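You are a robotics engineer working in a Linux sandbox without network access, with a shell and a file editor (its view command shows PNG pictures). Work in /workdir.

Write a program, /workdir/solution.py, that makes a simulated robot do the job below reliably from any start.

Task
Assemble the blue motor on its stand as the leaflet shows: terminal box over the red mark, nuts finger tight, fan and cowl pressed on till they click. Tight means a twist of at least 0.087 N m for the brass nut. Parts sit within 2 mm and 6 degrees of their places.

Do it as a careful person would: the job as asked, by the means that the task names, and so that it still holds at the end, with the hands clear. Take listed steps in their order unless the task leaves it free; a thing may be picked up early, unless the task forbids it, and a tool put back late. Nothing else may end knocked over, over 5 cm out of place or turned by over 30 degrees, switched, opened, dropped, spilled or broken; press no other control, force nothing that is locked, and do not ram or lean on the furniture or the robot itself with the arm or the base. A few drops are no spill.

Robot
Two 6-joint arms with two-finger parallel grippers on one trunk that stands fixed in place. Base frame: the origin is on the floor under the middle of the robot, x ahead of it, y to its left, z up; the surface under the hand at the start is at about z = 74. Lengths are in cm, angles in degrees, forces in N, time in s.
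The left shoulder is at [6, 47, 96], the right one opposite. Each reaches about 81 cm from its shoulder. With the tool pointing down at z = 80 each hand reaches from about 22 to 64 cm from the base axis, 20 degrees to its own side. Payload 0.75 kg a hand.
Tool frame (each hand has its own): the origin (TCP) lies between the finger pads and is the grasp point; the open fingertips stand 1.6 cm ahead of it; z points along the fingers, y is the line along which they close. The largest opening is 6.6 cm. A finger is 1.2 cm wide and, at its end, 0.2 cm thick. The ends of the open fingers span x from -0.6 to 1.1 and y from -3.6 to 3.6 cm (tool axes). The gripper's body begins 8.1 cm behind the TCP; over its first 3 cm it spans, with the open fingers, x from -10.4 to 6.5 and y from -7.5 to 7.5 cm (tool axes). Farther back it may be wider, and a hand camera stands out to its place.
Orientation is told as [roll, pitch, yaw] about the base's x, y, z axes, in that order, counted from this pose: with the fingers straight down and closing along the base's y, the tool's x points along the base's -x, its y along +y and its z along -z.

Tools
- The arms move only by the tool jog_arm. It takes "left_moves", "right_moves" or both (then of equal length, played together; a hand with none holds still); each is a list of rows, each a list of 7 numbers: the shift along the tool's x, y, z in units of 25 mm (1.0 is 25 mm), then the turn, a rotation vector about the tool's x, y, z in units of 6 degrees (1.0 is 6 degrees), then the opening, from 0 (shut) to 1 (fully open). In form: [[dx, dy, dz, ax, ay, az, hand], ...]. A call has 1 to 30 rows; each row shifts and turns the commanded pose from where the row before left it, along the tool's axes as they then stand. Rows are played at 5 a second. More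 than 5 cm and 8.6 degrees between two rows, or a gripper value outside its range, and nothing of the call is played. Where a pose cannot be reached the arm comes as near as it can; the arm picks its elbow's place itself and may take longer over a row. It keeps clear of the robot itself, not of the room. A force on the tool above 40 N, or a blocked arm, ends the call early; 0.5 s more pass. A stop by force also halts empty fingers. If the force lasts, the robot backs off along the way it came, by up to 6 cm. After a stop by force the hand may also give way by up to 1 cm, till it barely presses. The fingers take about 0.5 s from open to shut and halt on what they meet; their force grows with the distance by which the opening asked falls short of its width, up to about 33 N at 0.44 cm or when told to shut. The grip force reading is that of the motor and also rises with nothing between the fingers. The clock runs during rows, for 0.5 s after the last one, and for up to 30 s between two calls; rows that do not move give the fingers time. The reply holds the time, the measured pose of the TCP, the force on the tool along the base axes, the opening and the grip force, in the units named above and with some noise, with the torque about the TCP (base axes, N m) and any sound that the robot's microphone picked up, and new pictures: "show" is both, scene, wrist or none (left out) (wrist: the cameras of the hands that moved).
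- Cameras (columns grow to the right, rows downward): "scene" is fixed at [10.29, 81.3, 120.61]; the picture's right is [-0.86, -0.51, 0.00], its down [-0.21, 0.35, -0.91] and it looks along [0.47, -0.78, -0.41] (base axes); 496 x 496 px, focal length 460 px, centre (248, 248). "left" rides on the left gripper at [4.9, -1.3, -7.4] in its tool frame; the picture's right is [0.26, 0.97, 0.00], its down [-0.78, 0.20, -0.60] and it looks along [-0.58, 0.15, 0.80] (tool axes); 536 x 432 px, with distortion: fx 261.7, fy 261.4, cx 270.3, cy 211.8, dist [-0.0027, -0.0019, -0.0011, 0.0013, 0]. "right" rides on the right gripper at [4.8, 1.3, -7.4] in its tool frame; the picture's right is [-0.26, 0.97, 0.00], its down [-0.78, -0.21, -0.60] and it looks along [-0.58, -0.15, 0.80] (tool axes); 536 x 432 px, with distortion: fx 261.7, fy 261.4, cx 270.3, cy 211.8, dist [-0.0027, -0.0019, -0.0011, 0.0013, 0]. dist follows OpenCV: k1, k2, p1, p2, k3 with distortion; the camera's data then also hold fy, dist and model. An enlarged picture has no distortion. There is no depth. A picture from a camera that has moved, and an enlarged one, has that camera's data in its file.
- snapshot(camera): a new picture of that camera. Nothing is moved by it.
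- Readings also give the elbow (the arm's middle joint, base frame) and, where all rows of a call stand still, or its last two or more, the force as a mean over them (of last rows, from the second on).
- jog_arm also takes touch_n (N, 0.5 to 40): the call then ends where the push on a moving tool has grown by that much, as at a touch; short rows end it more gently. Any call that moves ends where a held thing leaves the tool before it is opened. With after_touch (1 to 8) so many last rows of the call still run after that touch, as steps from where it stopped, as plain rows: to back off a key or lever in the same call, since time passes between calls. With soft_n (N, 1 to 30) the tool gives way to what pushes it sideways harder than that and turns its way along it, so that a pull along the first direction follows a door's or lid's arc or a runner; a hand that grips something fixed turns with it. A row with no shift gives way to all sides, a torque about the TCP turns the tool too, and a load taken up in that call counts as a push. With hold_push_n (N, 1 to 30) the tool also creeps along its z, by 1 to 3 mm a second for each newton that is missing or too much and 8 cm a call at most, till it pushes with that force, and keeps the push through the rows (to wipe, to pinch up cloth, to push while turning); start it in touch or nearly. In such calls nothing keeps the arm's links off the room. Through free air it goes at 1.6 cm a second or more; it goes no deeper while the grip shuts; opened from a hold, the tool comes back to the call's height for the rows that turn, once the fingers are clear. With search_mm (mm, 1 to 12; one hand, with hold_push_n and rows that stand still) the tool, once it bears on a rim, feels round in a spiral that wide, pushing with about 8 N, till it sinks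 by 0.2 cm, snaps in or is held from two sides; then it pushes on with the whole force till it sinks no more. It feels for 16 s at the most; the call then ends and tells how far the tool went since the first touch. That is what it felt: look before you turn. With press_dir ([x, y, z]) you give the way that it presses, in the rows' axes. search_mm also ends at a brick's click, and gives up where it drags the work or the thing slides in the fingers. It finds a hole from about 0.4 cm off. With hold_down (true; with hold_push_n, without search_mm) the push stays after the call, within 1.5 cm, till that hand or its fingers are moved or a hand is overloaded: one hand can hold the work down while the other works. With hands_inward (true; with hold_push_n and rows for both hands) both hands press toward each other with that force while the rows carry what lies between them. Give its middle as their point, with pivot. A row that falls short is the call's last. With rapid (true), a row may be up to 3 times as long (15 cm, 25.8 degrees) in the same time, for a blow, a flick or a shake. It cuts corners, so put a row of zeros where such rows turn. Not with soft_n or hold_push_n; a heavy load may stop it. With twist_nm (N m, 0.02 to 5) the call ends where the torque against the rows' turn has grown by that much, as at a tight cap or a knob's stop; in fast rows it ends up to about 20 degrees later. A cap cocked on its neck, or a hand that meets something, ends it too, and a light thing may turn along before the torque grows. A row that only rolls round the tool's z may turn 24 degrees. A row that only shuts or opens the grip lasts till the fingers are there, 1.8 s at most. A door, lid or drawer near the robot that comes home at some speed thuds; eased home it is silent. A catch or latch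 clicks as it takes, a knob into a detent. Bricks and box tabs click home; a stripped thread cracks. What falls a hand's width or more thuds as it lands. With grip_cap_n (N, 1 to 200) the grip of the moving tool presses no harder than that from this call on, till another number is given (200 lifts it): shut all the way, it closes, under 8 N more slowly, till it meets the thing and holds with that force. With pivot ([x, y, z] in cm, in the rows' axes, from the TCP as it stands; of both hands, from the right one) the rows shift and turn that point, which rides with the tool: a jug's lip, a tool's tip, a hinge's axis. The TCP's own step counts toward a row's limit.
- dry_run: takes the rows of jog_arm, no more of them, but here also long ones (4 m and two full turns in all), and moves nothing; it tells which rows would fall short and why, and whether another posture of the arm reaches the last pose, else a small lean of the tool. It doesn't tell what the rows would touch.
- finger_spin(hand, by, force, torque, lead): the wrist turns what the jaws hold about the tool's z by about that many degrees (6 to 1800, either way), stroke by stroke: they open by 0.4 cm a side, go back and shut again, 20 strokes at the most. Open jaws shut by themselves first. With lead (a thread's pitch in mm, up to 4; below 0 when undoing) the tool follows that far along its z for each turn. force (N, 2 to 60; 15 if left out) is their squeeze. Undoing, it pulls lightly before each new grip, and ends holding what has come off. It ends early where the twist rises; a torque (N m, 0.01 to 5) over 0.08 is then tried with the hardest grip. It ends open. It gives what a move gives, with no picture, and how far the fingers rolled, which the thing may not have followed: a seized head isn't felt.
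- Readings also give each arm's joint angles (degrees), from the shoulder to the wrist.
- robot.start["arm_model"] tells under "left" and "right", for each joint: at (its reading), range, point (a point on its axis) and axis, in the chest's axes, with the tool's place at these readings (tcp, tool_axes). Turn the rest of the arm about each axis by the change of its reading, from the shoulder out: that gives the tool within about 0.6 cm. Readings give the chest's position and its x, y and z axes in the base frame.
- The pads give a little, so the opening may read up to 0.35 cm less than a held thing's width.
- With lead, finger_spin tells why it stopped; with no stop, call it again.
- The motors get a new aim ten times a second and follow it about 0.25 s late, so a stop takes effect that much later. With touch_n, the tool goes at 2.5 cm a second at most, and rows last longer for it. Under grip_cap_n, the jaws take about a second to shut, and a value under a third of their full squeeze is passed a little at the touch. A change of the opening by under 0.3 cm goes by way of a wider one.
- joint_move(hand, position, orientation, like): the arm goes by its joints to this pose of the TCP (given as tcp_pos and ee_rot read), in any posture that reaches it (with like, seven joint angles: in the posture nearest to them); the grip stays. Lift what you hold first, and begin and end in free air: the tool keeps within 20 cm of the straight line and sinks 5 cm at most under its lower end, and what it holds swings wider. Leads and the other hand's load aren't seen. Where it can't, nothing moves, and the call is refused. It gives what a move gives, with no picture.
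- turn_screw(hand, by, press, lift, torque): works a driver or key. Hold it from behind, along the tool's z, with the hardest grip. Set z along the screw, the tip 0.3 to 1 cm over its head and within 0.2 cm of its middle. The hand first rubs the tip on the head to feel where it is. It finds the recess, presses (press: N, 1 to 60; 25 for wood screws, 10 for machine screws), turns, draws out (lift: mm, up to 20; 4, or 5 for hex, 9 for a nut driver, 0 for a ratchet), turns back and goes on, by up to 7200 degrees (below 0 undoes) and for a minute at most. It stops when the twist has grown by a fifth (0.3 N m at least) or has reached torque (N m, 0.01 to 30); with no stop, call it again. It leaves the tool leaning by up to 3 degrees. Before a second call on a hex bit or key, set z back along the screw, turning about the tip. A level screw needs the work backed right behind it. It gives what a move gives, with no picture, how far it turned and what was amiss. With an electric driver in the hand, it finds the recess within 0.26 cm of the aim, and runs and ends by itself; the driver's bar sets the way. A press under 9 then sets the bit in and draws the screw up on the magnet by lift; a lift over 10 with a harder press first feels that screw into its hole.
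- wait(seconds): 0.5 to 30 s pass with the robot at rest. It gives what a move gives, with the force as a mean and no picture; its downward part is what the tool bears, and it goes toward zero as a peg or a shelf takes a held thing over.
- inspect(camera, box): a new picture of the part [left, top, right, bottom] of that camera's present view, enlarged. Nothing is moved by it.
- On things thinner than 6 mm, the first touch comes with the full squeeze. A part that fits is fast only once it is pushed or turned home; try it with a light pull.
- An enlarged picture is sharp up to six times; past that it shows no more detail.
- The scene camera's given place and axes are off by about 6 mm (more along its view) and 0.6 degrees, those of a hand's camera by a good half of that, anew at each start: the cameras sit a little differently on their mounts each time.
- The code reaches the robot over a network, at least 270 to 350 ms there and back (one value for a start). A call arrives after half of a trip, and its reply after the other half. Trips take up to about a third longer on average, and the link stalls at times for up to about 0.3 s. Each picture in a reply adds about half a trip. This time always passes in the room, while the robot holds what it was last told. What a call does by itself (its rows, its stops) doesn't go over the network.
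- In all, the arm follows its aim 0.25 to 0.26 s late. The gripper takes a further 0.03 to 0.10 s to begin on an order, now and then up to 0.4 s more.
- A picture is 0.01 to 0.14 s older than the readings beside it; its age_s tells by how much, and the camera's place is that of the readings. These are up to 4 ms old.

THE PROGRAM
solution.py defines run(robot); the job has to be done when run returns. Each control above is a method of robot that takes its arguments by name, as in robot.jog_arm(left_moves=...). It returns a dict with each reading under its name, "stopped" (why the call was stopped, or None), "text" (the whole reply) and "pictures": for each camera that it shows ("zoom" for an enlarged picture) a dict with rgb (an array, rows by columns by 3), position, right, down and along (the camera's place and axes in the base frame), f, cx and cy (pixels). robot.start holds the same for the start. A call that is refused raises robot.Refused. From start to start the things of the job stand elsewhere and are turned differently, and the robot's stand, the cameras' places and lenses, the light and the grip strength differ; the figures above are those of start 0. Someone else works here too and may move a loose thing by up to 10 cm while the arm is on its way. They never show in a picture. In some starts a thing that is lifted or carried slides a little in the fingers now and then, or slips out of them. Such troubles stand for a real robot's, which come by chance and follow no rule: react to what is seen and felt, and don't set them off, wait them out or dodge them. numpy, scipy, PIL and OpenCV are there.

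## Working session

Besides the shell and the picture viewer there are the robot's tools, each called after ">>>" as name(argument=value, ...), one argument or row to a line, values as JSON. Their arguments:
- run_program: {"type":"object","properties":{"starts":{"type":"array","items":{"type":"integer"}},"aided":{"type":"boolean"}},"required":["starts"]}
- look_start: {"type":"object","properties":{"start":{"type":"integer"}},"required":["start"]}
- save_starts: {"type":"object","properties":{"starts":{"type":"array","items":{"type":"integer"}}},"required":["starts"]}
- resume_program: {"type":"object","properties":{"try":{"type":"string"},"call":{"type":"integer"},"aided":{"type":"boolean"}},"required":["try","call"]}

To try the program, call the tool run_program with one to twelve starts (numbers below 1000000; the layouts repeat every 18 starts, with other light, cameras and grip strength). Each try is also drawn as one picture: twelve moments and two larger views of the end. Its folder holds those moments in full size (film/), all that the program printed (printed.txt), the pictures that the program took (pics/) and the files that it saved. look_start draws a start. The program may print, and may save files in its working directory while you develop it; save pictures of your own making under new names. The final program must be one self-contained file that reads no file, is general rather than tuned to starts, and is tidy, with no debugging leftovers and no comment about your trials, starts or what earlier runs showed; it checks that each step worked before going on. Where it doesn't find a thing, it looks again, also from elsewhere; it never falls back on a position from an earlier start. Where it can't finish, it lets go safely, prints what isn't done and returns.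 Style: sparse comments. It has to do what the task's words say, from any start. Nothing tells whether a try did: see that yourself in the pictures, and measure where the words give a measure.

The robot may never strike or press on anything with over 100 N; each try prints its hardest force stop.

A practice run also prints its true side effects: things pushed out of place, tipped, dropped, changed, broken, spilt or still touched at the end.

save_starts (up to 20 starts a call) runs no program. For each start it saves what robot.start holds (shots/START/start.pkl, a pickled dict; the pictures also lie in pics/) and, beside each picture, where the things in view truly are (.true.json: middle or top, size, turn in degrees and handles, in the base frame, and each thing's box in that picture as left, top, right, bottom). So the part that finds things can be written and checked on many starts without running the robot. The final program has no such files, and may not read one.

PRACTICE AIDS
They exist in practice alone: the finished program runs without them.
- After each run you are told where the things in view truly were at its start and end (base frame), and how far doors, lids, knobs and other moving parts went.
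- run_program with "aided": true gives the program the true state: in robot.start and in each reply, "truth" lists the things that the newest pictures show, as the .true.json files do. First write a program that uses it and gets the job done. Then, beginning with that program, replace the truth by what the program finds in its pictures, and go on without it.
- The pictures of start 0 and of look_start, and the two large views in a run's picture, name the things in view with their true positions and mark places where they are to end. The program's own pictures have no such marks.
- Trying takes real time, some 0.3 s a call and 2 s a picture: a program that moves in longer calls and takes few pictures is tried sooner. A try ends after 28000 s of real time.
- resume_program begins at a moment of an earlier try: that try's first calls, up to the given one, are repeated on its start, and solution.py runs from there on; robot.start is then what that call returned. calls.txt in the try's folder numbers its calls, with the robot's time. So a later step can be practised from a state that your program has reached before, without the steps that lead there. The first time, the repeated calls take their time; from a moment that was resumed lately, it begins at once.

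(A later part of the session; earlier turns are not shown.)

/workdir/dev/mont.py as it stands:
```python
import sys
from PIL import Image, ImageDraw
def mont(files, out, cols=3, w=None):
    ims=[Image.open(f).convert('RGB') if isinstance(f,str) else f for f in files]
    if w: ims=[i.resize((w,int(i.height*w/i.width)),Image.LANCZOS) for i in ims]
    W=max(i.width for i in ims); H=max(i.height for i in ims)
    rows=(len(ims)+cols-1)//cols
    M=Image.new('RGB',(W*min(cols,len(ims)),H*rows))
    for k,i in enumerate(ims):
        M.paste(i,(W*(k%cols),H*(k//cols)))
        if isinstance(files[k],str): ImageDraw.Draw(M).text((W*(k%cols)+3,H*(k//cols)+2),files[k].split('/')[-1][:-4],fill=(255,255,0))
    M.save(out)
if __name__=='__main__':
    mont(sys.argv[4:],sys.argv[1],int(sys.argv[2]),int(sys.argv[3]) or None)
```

```bash
cd /workdir; d=$(ls -d runs/* | tail -1); cut -c1-330 $d/printed.txt; ls $d/pics; python3 dev/mont.py /tmp/a.png 3 0 $(ls $d/pics/*.png | tail -7 | grep -v 003_)
```

```text
zero t 0.9 cmd [ 36.21  27.02 105.77] err [-0.03 -0.03  0.01] [-0.1  0.1  0. ] F [-1.4, -0.1, -1.2] q [33.4, 1.0, 0.0, 89.3, 0.3, 90.5, 33.3] gap 6.6 
zero t 2.0 cmd [ 36.21  27.02 105.77] err [-0.03 -0.03  0.01] [-0.1  0.1  0. ] F [-1.1, -0.1, -0.8] q [33.4, 1.0, 0.0, 89.2, 0.3, 90.5, 33.3] gap 6.6 
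zero t 3.1 cmd [ 36.21  27.02 105.77] err [-0.03 -0.03  0.01] [-0.1  0.1  0. ] F [-1.6, 0.4, -0.8] q [33.4, 1.0, 0.0, 89.2, 0.3, 90.6, 33.3] gap 6.6 
clock: 3.1
left_tcp_pos: [36.18, 26.99, 105.78]
left_ee_rot: [0.2, 0.8, -0.1]
left_force: [-1.6, 0.4, -0.8]
left_mean force: [-0.95, 0.48, -0.85]
left_wrist_torque: [0.04, -0.11, -0.02]
left_finger_gap: 6.6
left_finger_force: 0.0
left_joint angles: [33.4, 1.0, 0.0, 89.2, 0.3, 90.6, 33.3]
left_elbow: [11.41, 43.38, 125.87]
right_tcp_pos: [35.28, 0.14, 98.36]
right_ee_rot: [-0.8, 0.5, 0.2]
right_force: [4.3, 5.4, 2.1]
right_mean force: [3.15, 5.57, 2.33]
right_wrist_torque: [-0.17, 0.05, 0.01]
right_finger_gap: 6.6
right_finger_force: 0.1
right_joint angles: [58.1, 49.9, 0.0, 25.4, 0.1, 105.6, 57.9]
right_elbow: [20.09, -24.21, 110.7]
left joints allow a turn about the tool's z of: [200.0, -140.0]
chest position: [-0.0, 0.01, 95.99]
chest axes: [[1.0, 0.0, 0.0], [0.0, 1.0, 0.0], [0.0, 0.0, 1.0]]
dict_keys(['stopped', 'text', 'clock', 'left_tcp_pos', 'left_ee_rot', 'left_force', 'left_mean force', 'left_wrist_torque', 'left_finger_gap', 'left_finger_force', 'left_joint angles', 'left_elbow', 'right_tcp_pos', 'right_ee_rot', 'right_force', 'right_mean force', 'right_wrist_torque', 'right_finger_gap', 'right_finger_force',
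far t 5.8 cmd [48. 14. 96.] err [0.04 0.23 0.04] [ 0.2 -0.1  0.3] F [-8.5, 6.0, -1.7] q [38.0, 38.6, 0.0, 50.9, -0.2, 90.7, -1.7] gap 6.6 
zero t 7.4 cmd [48. 14. 96.] err [0.08 0.19 0.05] [ 0.2 -0.1  0.3] F [-8.0, 6.3, -2.5] q [38.0, 38.7, 0.0, 50.7, -0.2, 90.7, -1.7] gap 6.6 
zero t 9.2 cmd [48. 14. 96.] err [0.08 0.18 0.05] [ 0.2 -0.1  0.3] F [-7.4, 6.2, -2.0] q [38.0, 38.7, 0.0, 50.6, -0.2, 90.8, -1.7] gap 6.6 
zero t 10.8 cmd [48. 14. 96.] err [0.1  0.17 0.05] [ 0.2 -0.1  0.3] F [-6.7, 5.5, -1.5] q [38.0, 38.7, 0.0, 50.6, -0.2, 90.8, -1.7] gap 6.6 
8.092782974243164
step0 t 12.0 cmd [48.1 14.  96. ] err [0.11 0.08 0.08] [ 0.2 -0.1  0.2] F [-9.1, 7.2, -2.3] q [38.0, 39.2, 0.0, 49.7, -0.2, 91.2, -1.8] gap 6.6 
step0 t 13.0 cmd [48.2 14.  96. ] err [0.06 0.04 0.11] [ 0.2 -0.1  0.2] F [-8.3, 7.3, -3.2] q [38.0, 39.4, 0.0, 49.3, -0.2, 91.4, -1.9] gap 6.6 
step0 t 14.1 cmd [48.3 14.  96. ] err [ 0.03 -0.03  0.15] [0.1 0.  0.1] F [-8.5, 7.0, -2.9] q [38.0, 39.6, 0.0, 48.8, -0.2, 91.7, -2.0] gap 6.6 
step0 t 15.1 cmd [48.4 14.  96. ] err [-0.02 -0.06  0.07] [0.1 0.  0.1] F [-10.2, 7.1, -1.5] q [38.0, 39.9, 0.0, 48.5, -0.1, 91.7, -2.0] gap 6.6 
step0 t 16.2 cmd [48.5 14.  96. ] err [-0.05 -0.11  0.07] [0.1 0.  0.1] F [-9.7, 7.3, -1.6] q [38.0, 40.1, 0.0, 48.0, -0.1, 91.9, -2.0] gap 6.6 
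step0 t 17.3 cmd [48.4 14.  96. ] err [ 0.05 -0.11  0.07] [ 0.1  0.  -0. ] F [-5.7, 3.8, -2.0] q [38.0, 40.2, 0.0, 48.0, -0.1, 91.9, -2.0] gap 6.6 
step0 t 18.3 cmd [48.3 14.  96. ] err [ 0.08 -0.04 -0.19] [ 0.3  0.2 -0. ] F [4.6, -4.2, 1.9] q [38.0, 40.2, 0.0, 48.5, -0.1, 91.8, -2.0] gap 6.6 
step0 t 19.5 cmd [48.2 14.  96. ] err [ 0.14 -0.01 -0.29] [ 0.5  0.4 -0. ] F [5.7, -5.1, 1.1] q [38.0, 40.1, 0.0, 48.7, -0.1, 91.8, -2.0] gap 6.6 
step0 t 20.6 cmd [48.1 14.  96. ] err [ 0.15  0.06 -0.59] [ 0.7  0.6 -0. ] F [7.2, -5.4, 1.2] q [38.0, 40.1, 0.0, 49.3, -0.1, 91.5, -2.0] gap 6.6 
step0 t 21.7 cmd [48. 14. 96.] err [ 0.15  0.11 -0.89] [0.8 0.8 0.1] F [6.7, -6.3, 1.7] q [38.0, 40.1, 0.0, 49.9, -0.1, 91.1, -2.0] gap 6.6 
step0 t 22.8 cmd [47.9 14.  96. ] err [ 0.24  0.11 -0.87] [0.8 0.8 0.1] F [8.9, -6.8, 2.2] q [38.0, 40.1, 0.0, 49.9, -0.1, 91.1, -1.9] gap 6.6 
step0 t 23.9 cmd [47.8 14.  96. ] err [ 0.19  0.15 -1.18] [1.  1.1 0.1] F [11.5, -8.9, 1.5] q [38.1, 40.1, 0.0, 50.6, -0.1, 90.9, -1.8] gap 6.6 
step0 t 24.9 cmd [47.7 14.  96. ] err [ 0.28  0.15 -1.16] [1.  1.1 0.1] F [11.3, -8.0, 2.1] q [38.1, 40.0, 0.0, 50.6, -0.1, 90.9, -1.8] gap 6.6 
step1 t 26.0 cmd [47.7 14.1 96. ] err [ 0.19  0.11 -1.18] [1.  1.1 0.1] F [11.0, -8.3, 0.9] q [38.1, 39.7, 0.0, 51.3, -0.1, 90.6, -1.8] gap 6.6 
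step1 t 27.1 cmd [47.7 14.2 96. ] err [ 0.19  0.01 -1.16] [1.  1.  0.1] F [9.4, -8.0, 0.9] q [38.1, 39.6, 0.0, 51.3, -0.1, 90.6, -1.8] gap 6.6 
step1 t 28.2 cmd [47.7 14.3 96. ] err [ 0.14 -0.05 -1.2 ] [1.  1.1 0.1] F [11.0, -9.9, 1.9] q [38.1, 39.5, 0.0, 51.7, -0.1, 90.4, -1.8] gap 6.6 
step1 t 29.2 cmd [47.7 14.4 96. ] err [ 0.12 -0.16 -1.12] [ 1.  1. -0.] F [11.6, -8.6, 1.3] q [38.1, 39.3, 0.0, 51.8, -0.1, 90.4, -1.9] gap 6.6 
step1 t 30.3 cmd [47.7 14.5 96. ] err [ 0.09 -0.18 -1.16] [1.  1.1 0. ] F [10.8, -8.6, 1.8] q [38.1, 39.2, 0.0, 52.0, -0.1, 90.3, -2.0] gap 6.6 
step1 t 31.4 cmd [47.7 14.4 96. ] err [ 0.05  0.   -1.23] [1.  1.1 0. ] F [6.6, -5.0, -0.6] q [38.0, 39.1, 0.0, 52.4, -0.1, 90.1, -2.0] gap 6.6 
step1 t 32.4 cmd [47.7 14.3 96. ] err [ 0.05  0.1  -1.19] [1.  1.1 0. ] F [1.6, -1.0, -2.9] q [38.0, 39.1, 0.0, 52.4, -0.1, 90.1, -2.0] gap 6.6 
step1 t 33.5 cmd [47.7 14.2 96. ] err [ 0.07  0.18 -1.16] [1.  1.1 0. ] F [3.8, -2.0, -1.5] q [38.0, 39.0, 0.0, 52.4, -0.1, 90.1, -2.0] gap 6.6 
step1 t 34.6 cmd [47.7 14.1 96. ] err [ 0.12  0.23 -0.96] [ 0.8  0.9 -0. ] F [-1.4, 1.1, -3.8] q [38.0, 39.0, 0.0, 52.0, -0.1, 90.2, -2.0] gap 6.6 
step1 t 35.6 cmd [47.7 14.  96. ] err [ 0.19  0.22 -0.72] [0.7 0.6 0.1] F [-3.6, 2.7, -2.8] q [38.1, 39.0, 0.0, 51.6, -0.1, 90.3, -1.8] gap 6.6 
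step1 t 36.7 cmd [47.7 13.9 96. ] err [ 0.18  0.29 -0.68] [0.7 0.6 0.1] F [-2.8, 2.4, -3.2] q [38.1, 39.0, 0.0, 51.5, -0.1, 90.4, -1.8] gap 6.6 
step1 t 37.7 cmd [47.7 13.8 96. ] err [ 0.14  0.21 -0.41] [0.5 0.4 0.1] F [-4.8, 4.3, -1.7] q [38.3, 39.0, 0.0, 51.0, -0.1, 90.7, -1.7] gap 6.6 
step1 t 38.8 cmd [47.7 13.7 96. ] err [ 0.13  0.29 -0.39] [0.5 0.4 0.1] F [-5.5, 3.4, -3.2] q [38.3, 39.0, 0.0, 51.0, -0.1, 90.7, -1.6] gap 6.6 
step2 t 39.8 cmd [47.7 13.7 96.1] err [ 0.13  0.28 -0.34] [0.5 0.4 0.1] F [-4.8, 4.5, -2.0] q [38.3, 39.0, 0.0, 50.7, -0.1, 90.9, -1.6] gap 6.6 
step2 t 40.9 cmd [47.7 13.7 96.2] err [ 0.15  0.24 -0.33] [0.4 0.3 0.1] F [-5.2, 5.4, -3.9] q [38.3, 39.0, 0.0, 50.4, -0.1, 91.1, -1.6] gap 6.6 
step2 t 42.0 cmd [47.7 13.7 96.3] err [ 0.18  0.24 -0.18] [0.3 0.2 0.1] F [-7.3, 5.5, -2.1] q [38.3, 39.0, 0.0, 50.0, -0.1, 91.4, -1.6] gap 6.6 
step2 t 43.0 cmd [47.7 13.7 96.4] err [ 0.17  0.18 -0.06] [0.3 0.2 0.1] F [-7.2, 5.8, -3.0] q [38.4, 39.0, 0.0, 49.5, -0.1, 91.8, -1.5] gap 6.6 
step2 t 44.0 cmd [47.7 13.7 96.5] err [ 0.16  0.18 -0.15] [0.3 0.2 0.1] F [-3.0, 3.1, -2.5] q [38.4, 39.0, 0.0, 49.5, -0.1, 91.8, -1.5] gap 6.6 
step2 t 45.1 cmd [47.7 13.7 96.4] err [ 0.16  0.17 -0.05] [0.3 0.2 0.1] F [-0.7, 1.1, 0.6] q [38.4, 39.0, 0.0, 49.5, -0.1, 91.8, -1.5] gap 6.6 
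step2 t 46.1 cmd [47.7 13.7 96.3] err [0.16 0.17 0.05] [0.3 0.2 0.1] F [3.2, -2.1, 1.7] q [38.4, 39.0, 0.0, 49.5, -0.1, 91.8, -1.5] gap 6.6 
step2 t 47.2 cmd [47.7 13.7 96.2] err [0.17 0.17 0.04] [0.3 0.2 0.1] F [4.5, -3.2, 2.2] q [38.4, 39.0, 0.0, 49.7, -0.1, 91.6, -1.5] gap 6.6 
step2 t 48.2 cmd [47.7 13.7 96.1] err [0.19 0.15 0.11] [0.2 0.1 0.1] F [2.6, -2.7, 2.1] q [38.4, 39.1, 0.0, 49.7, -0.1, 91.5, -1.5] gap 6.6 
step2 t 49.3 cmd [47.7 13.7 96. ] err [0.22 0.11 0.13] [0.1 0.  0.1] F [3.3, -2.7, 4.1] q [38.4, 39.1, 0.0, 49.9, -0.1, 91.3, -1.5] gap 6.6 
step2 t 50.4 cmd [47.7 13.7 95.9] err [0.24 0.09 0.21] [0.1 0.  0.1] F [3.0, -1.8, 3.1] q [38.4, 39.1, 0.0, 49.9, -0.1, 91.2, -1.5] gap 6.6 
step2 t 51.4 cmd [47.7 13.7 95.8] err [0.19 0.12 0.03] [0.2 0.1 0.1] F [0.8, -0.7, 1.1] q [38.4, 39.1, 0.0, 50.4, -0.1, 90.8, -1.5] gap 6.6 
step2 t 52.5 cmd [47.7 13.7 95.7] err [0.19 0.11 0.12] [0.2 0.1 0.1] F [1.6, -1.1, 2.2] q [38.4, 39.1, 0.0, 50.4, -0.1, 90.8, -1.5] gap 6.6 
30.50578022003174
31.298340320587158
32.28400254249573 1.99 times; it has an f, cx and cy of its own {'position': array([ 43.32,  16.  , 103.26]), 'right': array([4.244e-01, 9.055e-01, 7.000e-04]), 'down': array([ 0.7285, -0.3419,  0.5935]), 'along': array([ 0.5378, -0.2514, -0.8048]), 'f': 522.0, 'cx': 273.2, 'cy': 208.0, 'age_s': 0.014, 'rgb': (434, 536, 3)} dict
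33.15331172943115 2.00 times; it has an f, cx and cy of its own {'position': array([ 43.32,  15.99, 103.26]), 'right': array([4.244e-01, 9.055e-01, 7.000e-04]), 'down': array([ 0.7286, -0.342 ,  0.5935]), 'along': array([ 0.5377, -0.2513, -0.8049]), 'f': 524.4, 'cx': 206.7, 'cy': 208.1, 'age_s': 0.018, 'rgb': (434, 536, 3)}
grip t 56.0 cmd [47.7 13.7 95.7] err [0.2  0.12 0.08] [ 0.4 -0.   0.2] F [-0.6, 2.1, -0.2] q [38.5, 39.1, 0.0, 50.5, -0.3, 90.7, -1.3] gap 3.3 
grip t 57.4 cmd [47.7 13.7 95.7] err [0.21 0.09 0.1 ] [ 0.4 -0.   0.2] F [-4.6, 3.4, -2.0] q [38.5, 39.1, 0.0, 50.5, -0.3, 90.7, -1.3] gap 1.29 
grip t 59.0 cmd [47.7 13.7 95.7] err [0.21 0.09 0.09] [ 0.4 -0.   0.2] F [-4.8, 4.5, -0.2] q [38.5, 39.1, 0.0, 50.4, -0.3, 90.7, -1.3] gap 0.0 
left hand would fall short: row 1 (row 1: the arm is stretched; short by 21.3 cm and 0.0 degrees; no clear posture reaches the last pose from here)
38.31503343582153
000_left.json
000_left.png
000_right.json
000_right.png
000_scene.json
000_scene.png
056_left.json
056_left.png
057_zoom.json
057_zoom.png
059_zoom.json
059_zoom.png
060_scene.json
060_scene.png
061_left.json
061_left.png
062_left.json
062_left.png
063_left.json
063_left.png
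```

View /tmp/a.png

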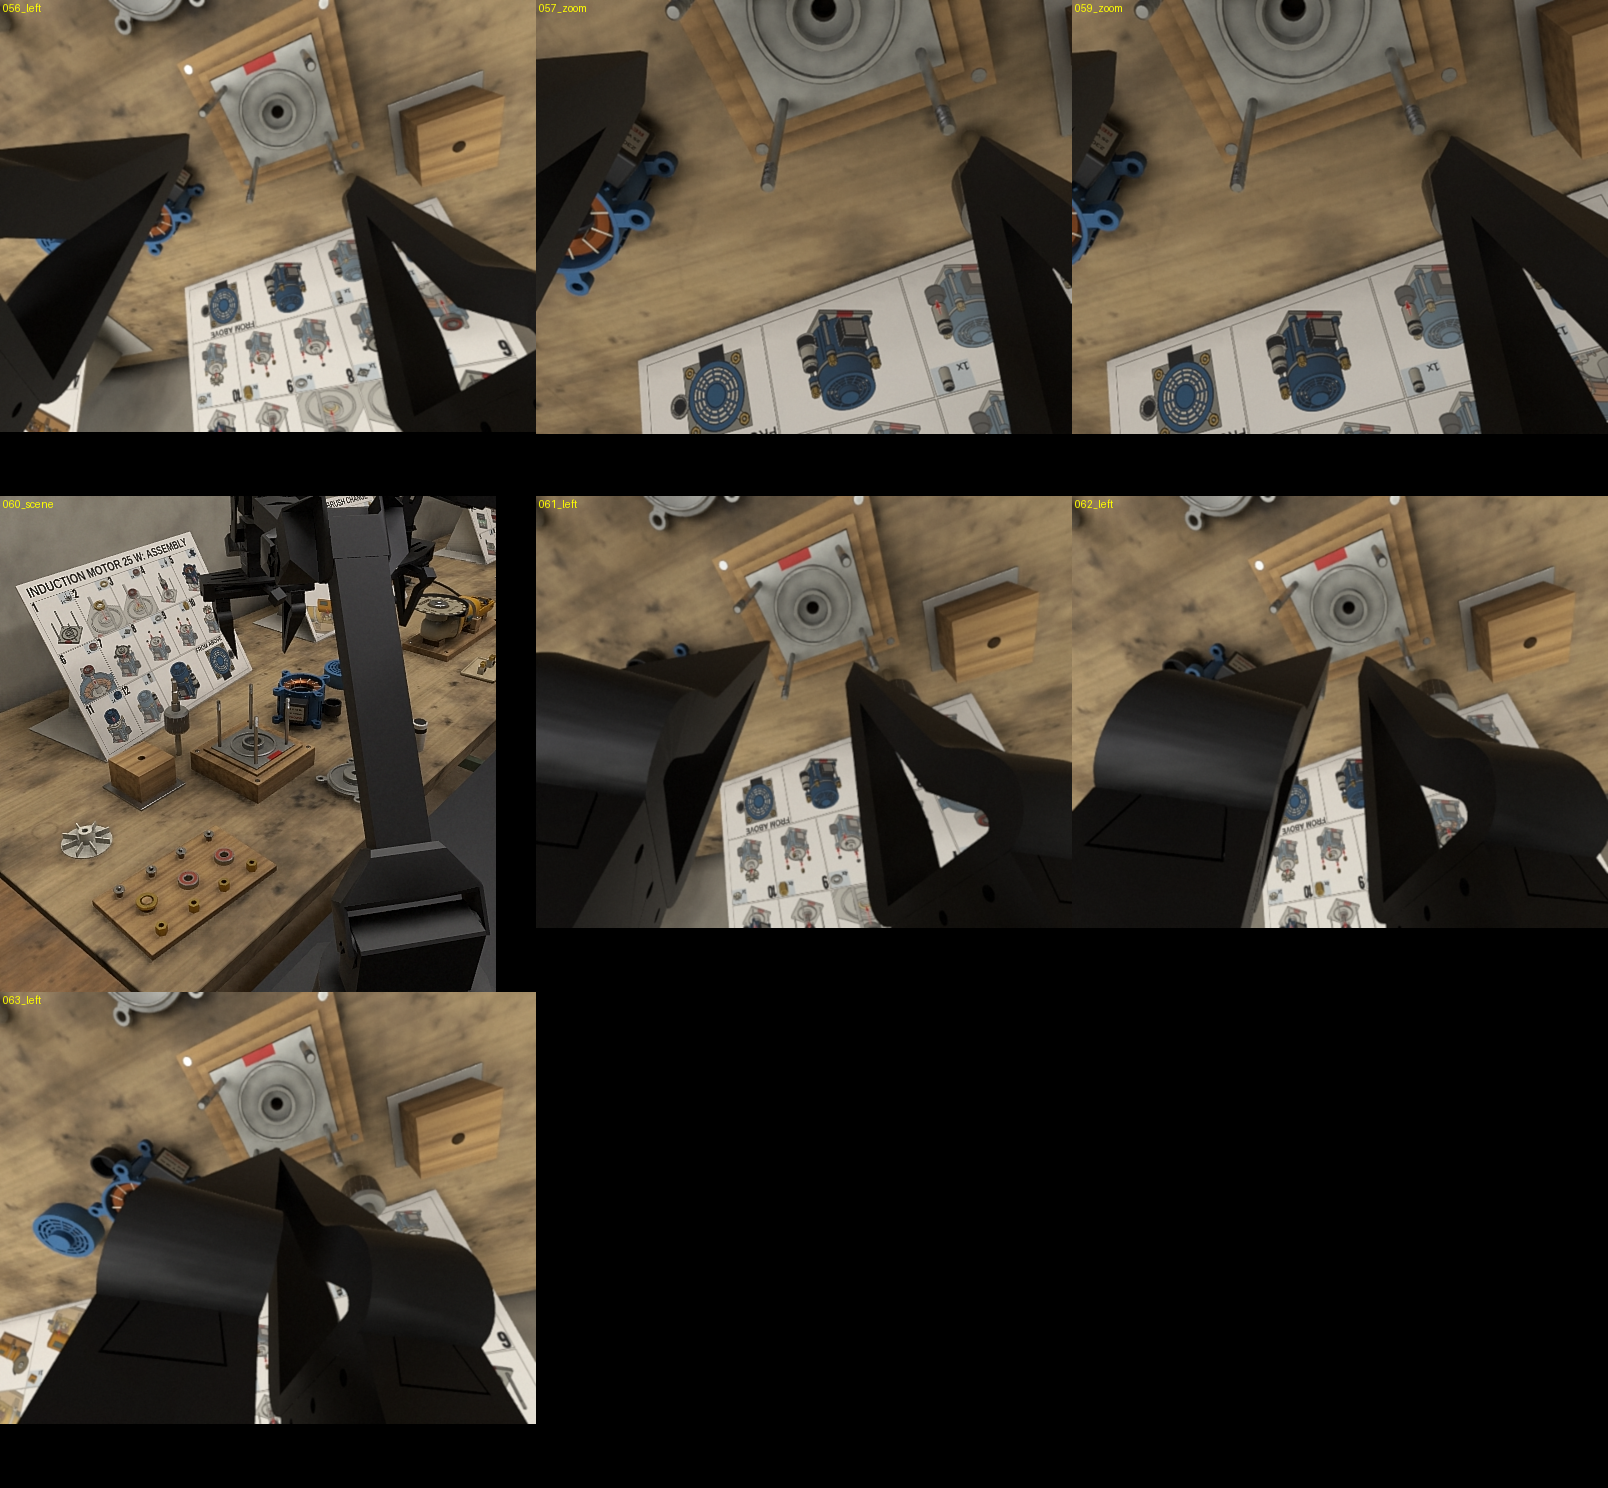

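```bash
cd /workdir; cat > dev/lib0.py <<'EOF'
import math, time, pickle
import numpy as np, cv2
from scipy.spatial.transform import Rotation as Rot
R0=np.diag([-1.,1.,-1.])
SH={'left':np.array([6,47,96.]),'right':np.array([6,-47,96.])}
SG={'left':-1,'right':1}
CAM={'left':np.array([4.9,-1.3,-7.4]),'right':np.array([4.8,1.3,-7.4])}
def rv(v): return Rot.from_rotvec(np.radians(v)).as_matrix()
def vr(R): return np.degrees(Rot.from_matrix(R).as_rotvec())
def Rz(a): return rv([0,0,a])
def Ry(a): return rv([0,a,0])
def pose(r,h): return np.array(r[h+'_tcp_pos'],float), Rot.from_euler('xyz',r[h+'_ee_rot'],degrees=True).as_matrix()@R0
def joints(r,h): return np.array(r[h+'_joint angles'])[[0,1,3,4,5,6]]
def ori(yaw,tilt=0,head=None):
    head=yaw if head is None else head
    return Rz(head)@Ry(-tilt)@Rz(yaw-head)@R0
def fk(h,q):
    s=SG[h]; A=Rz(s*q[0])@Ry(q[1]); B=A@Ry(q[2]); R=B@Rz(s*q[3])@Ry(q[4])@Rz(s*q[5])
    return SH[h]+A@[6,0,30]+B[:,2]*30+R[:,2]*20,R
def ik(h,p,R):
    s=SG[h]; w=p-20*R[:,2]-SH[h]; psi=np.degrees(np.arctan2(w[1],w[0])); d=np.linalg.norm(w); a=math.hypot(6,30)
    if d>a+29.9: return None
    bend=np.degrees(np.arccos((d*d-a*a-900)/(60*a))); up=np.degrees(np.arccos((d*d+a*a-900)/(2*a*d)))
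    q2=np.degrees(np.arccos(w[2]/d))-up-11.31; q3=bend+11.31
    M=(Rz(psi)@Ry(q2+q3)).T@R
    q5=np.degrees(np.arccos(M[2,2])); q4=np.degrees(np.arctan2(M[1,2],M[0,2])); q6=np.degrees(np.arctan2(M[2,1],-M[2,0]))
    q=np.array([s*psi,q2,q3,s*q4,q5,s*q6])
    if q2>67 or q5>123 or abs(q6)>172 or abs(q4)>100: return None
    return q
LOG=[]
def log(*a):
    open('log.txt','a').write(' '.join(map(str,a))+'\n')
class Arm:
    def __init__(s,robot,h):
        s.robot,s.h=robot,h; s.r=robot.start; s.p,s.R=pose(s.r,h); s.g=1.0
    def rows(s,p,R,step=2.5,n=None):
        p=np.array(p,float); w=vr(s.R.T@R)
        n=n or max(1,math.ceil(np.linalg.norm(p-s.p)/step),math.ceil(np.linalg.norm(w)/8))
        out=[];d=(p-s.p)/n
        for i in range(n):
            out.append([*map(float,s.R.T@d/2.5),*map(float,w/n/6),float(s.g)]); s.R=s.R@rv(w/n)
        s.p=p; return out
    def play(s,rows,tag='',**k):
        while rows:
            s.r=s.robot.jog_arm(**{s.h+'_moves':rows[:30]},**k); rows=rows[30:]
        p,R=pose(s.r,s.h)
        log(tag,'t',s.r['clock'],'cmd',s.p.round(2),'err',(p-s.p).round(2),vr(R@s.R.T).round(1),'F',s.r[s.h+'_force'],'q',s.r[s.h+'_joint angles'],'gap',s.r[s.h+'_finger_gap'],s.r['stopped'] or '')
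        LOG.append(dict(kind='move',h=s.h,tag=tag,p=s.p.copy(),R=s.R.copy(),r={k:v for k,v in s.r.items() if k!='pictures'}))
        return s.r
    def go(s,p,R=None,tag='',step=2.5,hold=0,**k):
        return s.play(s.rows(p,s.R if R is None else R,step)+[[0,0,0,0,0,0,s.g]]*hold,tag,**k)
    def goj(s,p,R,tag='',hold=0):
        q0=ik(s.h,s.p,s.R); q1=ik(s.h,np.array(p,float),R); rows=[]
        n=int(np.abs(q1-q0).max()/5)+1
        for i in range(n): rows+=s.rows(*fk(s.h,q0+(q1-q0)*(i+1)/n),step=4)
        return s.play(rows+[[0,0,0,0,0,0,s.g]]*hold,tag)
def proj(pic,X):
    d=np.array(X,float)-pic['position']; z=d@pic['along']
    return np.stack([pic['cx']+pic['f']*(d@pic['right'])/z,pic['cy']+pic['f']*(d@pic['down'])/z],-1),z
def shot(robot,cam,tag,X=None,rad=None,arm=None,base=None):
    if base is None:
        r=robot.snapshot(camera=cam); base=r['pictures'][cam]
        LOG.append(dict(kind='pic',cam=cam,tag=tag,pic=base,truth=r.get('truth'),r={k:v for k,v in arm.r.items() if k!='pictures'} if arm else None))
    if X is not None:
        uv,z=proj(base,X); H,W=base['rgb'].shape[:2]; hh=min(max(rad*base['f']/z,H/12),H/2-1); hw=hh*W/H
        u=np.clip(uv[0],hw,W-hw); v=np.clip(uv[1],hh,H-hh)
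        r=robot.inspect(camera=cam,box=[int(u-hw),int(v-hh),int(u+hw),int(v+hh)])
        LOG.append(dict(kind='zoom',cam=cam,tag=tag,pic=r['pictures']['zoom'],truth=r.get('truth'),r={k:v for k,v in arm.r.items() if k!='pictures'} if arm else None))
    return base
def save(): pickle.dump(LOG,open('log.pkl','wb'))
EOF
cat dev/lib0.py - > solution.py <<'EOF'
def run(robot):
    T={}
    for t in robot.start['truth']: T.setdefault(t['name'],[]).append(np.array(t['centre']))
    L=Arm(robot,'left'); Rr=Arm(robot,'right')
    sc=robot.start['pictures']['scene']
    S=np.array([50,12,81.])
    for n,rad in (('rotor',7.5),('spacer ring',4),('ball bearing',4),('tie rod washer',4),('brass nut',4),('stator',7),('end shield',6),('cooling fan',4),('fan cowl',5)):
        shot(robot,'scene',n,T[n][0],rad,base=sc)
    shot(robot,'scene','stand',S,10,base=sc)
    def view(a,tag,X,rad,dist,opts,zmin):
        d=X-SH[a.h]; head=np.degrees(np.arctan2(d[1],d[0]))
        for dy,tilt in opts:
            for extra in range(0,40,5):
                R=ori(head+dy,tilt+extra,head); u=np.array([0,0,3.])-CAM[a.h]; u/=np.linalg.norm(u)
                for dd in np.arange(dist,60,1.):
                    p=X-R@(CAM[a.h]+u*dd)
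                    if p[2]>=zmin: break
                if ik(a.h,p,R) is not None and p[0]<60: break
            else: continue
            if a.p[2]<92 and np.linalg.norm(p-a.p)>14 and ik(a.h,a.p+[0,0,6],a.R) is not None: a.go(a.p+[0,0,6])
            a.goj(p,R,tag,hold=3); shot(robot,a.h,tag,X,rad,a)
    view(Rr,'stator',T['stator'][0],7.5,20,[(0,0),(-60,0),(-120,0),(0,25),(-160,10)],90)
    view(Rr,'cowl',T['fan cowl'][0],5,17,[(0,0),(-80,0),(0,30)],86)
    view(Rr,'cap',T['run capacitor'][0],3.5,16,[(0,0),(-80,0),(0,30),(0,-20)],84)
    view(Rr,'shield',T['end shield'][0],6.5,18,[(0,0),(-80,0),(0,30)],85)
    view(Rr,'stand',S,10,24,[(0,10),(0,25),(-50,20),(40,20)],93)
    Rr.goj([35,-25,100],ori(0))
    view(L,'stand',S,10,22,[(0,0),(0,25),(-60,0),(60,0),(110,0),(0,-12),(-110,0)],93)
    view(L,'shield',T['end shield'][0],6.5,18,[(0,0),(0,-20)],92)
    view(L,'rotor',T['rotor'][0],8,24,[(0,15),(0,35)],93)
    L.goj([45,35,98],ori(0))
    view(L,'fan',T['cooling fan'][0],4,15,[(0,0),(70,0),(0,30)],83)
    view(L,'tray',T['ball bearing'][0],11,24,[(0,0),(70,0),(-70,0),(0,30),(0,-25)],83)
    for n in ('spacer ring','ball bearing','tie rod washer','brass nut'):
        view(L,n,T[n][0],1.8,13,[(0,0),(0,35),(0,-20)],79.5)
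    for k,(yaw,g) in enumerate(((-45,1),(45,1),(0,1),(-45,0))):
        L.g=g; L.goj([40,36,90],ori(yaw,-30,-45) if k!=2 else ori(0),'hand',hold=4)
        b=shot(robot,'scene','hand',L.p-L.R[:,2]*7,13,L,base=sc); shot(robot,'scene','tips',L.p-L.R[:,2]*2,5,L,base=sc); shot(robot,'left','tips',L.p,3,L)
    save()
EOF
```

```text
(no output)
```

>>> run_program(
  starts=[2],
  aided=true,
)

```text
start 2: the program ran to its end; ended at 312 s after 192 calls; force stops 0; side effects: none; picture: runs/005_start2/film.png
truly, at the start (base frame, cm): rotor middle [61.2, 18.2, 80.7], turned 150.0 degrees; spacer ring middle [38.6, 44.7, 75.9], turned -94.0 degrees; ball bearing middle [37.9, 38.7, 75.4], turned -94.0 degrees; ball bearing middle [37.5, 32.7, 75.4], turned -94.0 degrees; stator middle [52.6, -5.6, 77.3], turned -154.0 degrees; end shield middle [34.8, 6.3, 75.1], turned 174.0 degrees; run capacitor middle [32.6, -9.1, 76.6], turned 153.0 degrees; tie rod washer middle [42.5, 45.7, 76.0], turned -94.0 degrees; tie rod washer middle [42.2, 40.9, 76.0], turned -94.0 degrees; tie rod washer middle [41.9, 36.1, 76.0], turned -94.0 degrees; tie rod washer middle [41.6, 31.3, 76.0], turned -94.0 degrees; cooling fan middle [54.5, 41.7, 75.0], turned -59.0 degrees; fan cowl middle [56.1, -22.9, 76.1], turned -41.0 degrees; brass nut middle [34.5, 46.2, 75.5], turned -94.0 degrees; brass nut middle [34.2, 41.4, 75.5], turned -77.0 degrees; brass nut middle [33.9, 36.6, 75.5], turned -60.0 degrees
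truly, at the end (base frame, cm): rotor middle [61.2, 18.2, 80.7], turned 150.0 degrees; spacer ring middle [38.6, 44.7, 75.9], turned -94.0 degrees; ball bearing middle [37.9, 38.7, 75.4], turned -94.0 degrees; ball bearing middle [37.5, 32.7, 75.4], turned -94.0 degrees; stator middle [52.6, -5.6, 77.3], turned -154.0 degrees; end shield middle [34.8, 6.3, 75.1], turned 174.0 degrees; run capacitor middle [32.6, -9.1, 76.6], turned 153.0 degrees; tie rod washer middle [42.5, 45.7, 76.0], turned -94.0 degrees; tie rod washer middle [42.2, 40.9, 76.0], turned -94.0 degrees; tie rod washer middle [41.9, 36.1, 76.0], turned -94.0 degrees; tie rod washer middle [41.6, 31.3, 76.0], turned -94.0 degrees; cooling fan middle [54.5, 41.7, 75.0], turned -59.0 degrees; fan cowl middle [56.1, -22.9, 76.1], turned -41.0 degrees; brass nut middle [34.5, 46.2, 75.5], turned -94.0 degrees; brass nut middle [34.2, 41.4, 75.5], turned -77.0 degrees; brass nut middle [33.9, 36.6, 75.5], turned -60.0 degrees
```

```bash
cd /workdir; d=$(ls -d runs/* | tail -1); ls -la $d; cat > dev/ld.py <<'EOF'
import pickle,sys,numpy as np
sys.path.insert(0,'/workdir/dev')
from mont import mont
from PIL import Image, ImageDraw
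def pics(d): return [e for e in pickle.load(open(d+'/log.pkl','rb')) if e['kind']!='move']
def lab(a,t):
    i=Image.fromarray(a); ImageDraw.Draw(i).text((3,3),str(t),fill=(255,255,0)); return i
EOF
python3 -c "
import sys; sys.path.insert(0,'dev')
from ld import *
P=pics('$d'); print([(i,e['tag'],e['cam'][0]) for i,e in enumerate(P) if e['kind']=='zoom'])
"
```

```text
total 85524
drwxr-xr-x 4 agent agent     4096 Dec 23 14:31 .
drwxr-xr-x 6 agent agent     4096 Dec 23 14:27 ..
-rw-r--r-- 1 agent agent     3711 Jan  1  1970 calls.txt
drwxr-xr-x 2 agent agent     4096 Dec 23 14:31 film
-rw-r--r-- 1 agent agent  1202479 Jan  1  1970 film.png
-rw-r--r-- 1 agent agent 86321448 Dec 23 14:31 log.pkl
-rw-r--r-- 1 agent agent     8949 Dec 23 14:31 log.txt
drwxr-xr-x 2 agent agent    12288 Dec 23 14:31 pics
-rw-r--r-- 1 agent agent        0 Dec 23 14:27 printed.txt
-rw-r--r-- 1 agent agent     6370 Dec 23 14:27 solution.py
[(0, 'rotor', 's'), (1, 'spacer ring', 's'), (2, 'ball bearing', 's'), (3, 'tie rod washer', 's'), (4, 'brass nut', 's'), (5, 'stator', 's'), (6, 'end shield', 's'), (7, 'cooling fan', 's'), (8, 'fan cowl', 's'), (9, 'stand', 's'), (11, 'stator', 'r'), (13, 'stator', 'r'), (15, 'stator', 'r'), (17, 'stator', 'r'), (19, 'stator', 'r'), (21, 'cowl', 'r'), (23, 'cowl', 'r'), (25, 'cowl', 'r'), (27, 'cap', 'r'), (29, 'cap', 'r'), (31, 'cap', 'r'), (33, 'cap', 'r'), (35, 'shield', 'r'), (37, 'shield', 'r'), (39, 'shield', 'r'), (41, 'stand', 'r'), (43, 'stand', 'r'), (45, 'stand', 'r'), (47, 'stand', 'r'), (49, 'stand', 'l'), (51, 'stand', 'l'), (53, 'stand', 'l'), (55, 'stand', 'l'), (57, 'stand', 'l'), (59, 'stand', 'l'), (61, 'stand', 'l'), (63, 'shield', 'l'), (65, 'shield', 'l'), (67, 'rotor', 'l'), (69, 'rotor', 'l'), (71, 'fan', 'l'), (73, 'fan', 'l'), (75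, 'fan', 'l'), (77, 'tray', 'l'), (79, 'tray', 'l'), (81, 'tray', 'l'), (83, 'tray', 'l'), (85, 'tray', 'l'), (87, 'spacer ring', 'l'), (89, 'spacer ring', 'l'), (91, 'ball bearing', 'l'), (93, 'ball bearing', 'l'), (95, 'tie rod washer', 'l'), (97, 'tie rod washer', 'l'), (99, 'tie rod washer', 'l'), (101, 'brass nut', 'l'), (103, 'brass nut', 'l'), (105, 'brass nut', 'l'), (106, 'hand', 's'), (107, 'tips', 's'), (109, 'tips', 'l'), (110, 'hand', 's'), (111, 'tips', 's'), (113, 'tips', 'l'), (114, 'hand', 's'), (115, 'tips', 's'), (117, 'tips', 'l'), (118, 'hand', 's'), (119, 'tips', 's'), (121, 'tips', 'l')]
```

```bash
cd /workdir; df -h . | tail -1; python3 -c "
import sys; sys.path.insert(0,'dev')
from ld import *
P=pics('runs/005_start2')
mont([lab(P[i]['pic']['rgb'],i) for i in (11,13,19,21,27,63,49,59,95)],'/tmp/a.png',3)
mont([lab(P[i]['pic']['rgb'],i) for i in (106,110,114,107,111,119)],'/tmp/b.png',3)
"
```

```text
/dev/vda        252G  1.6G   80G   2% /
```

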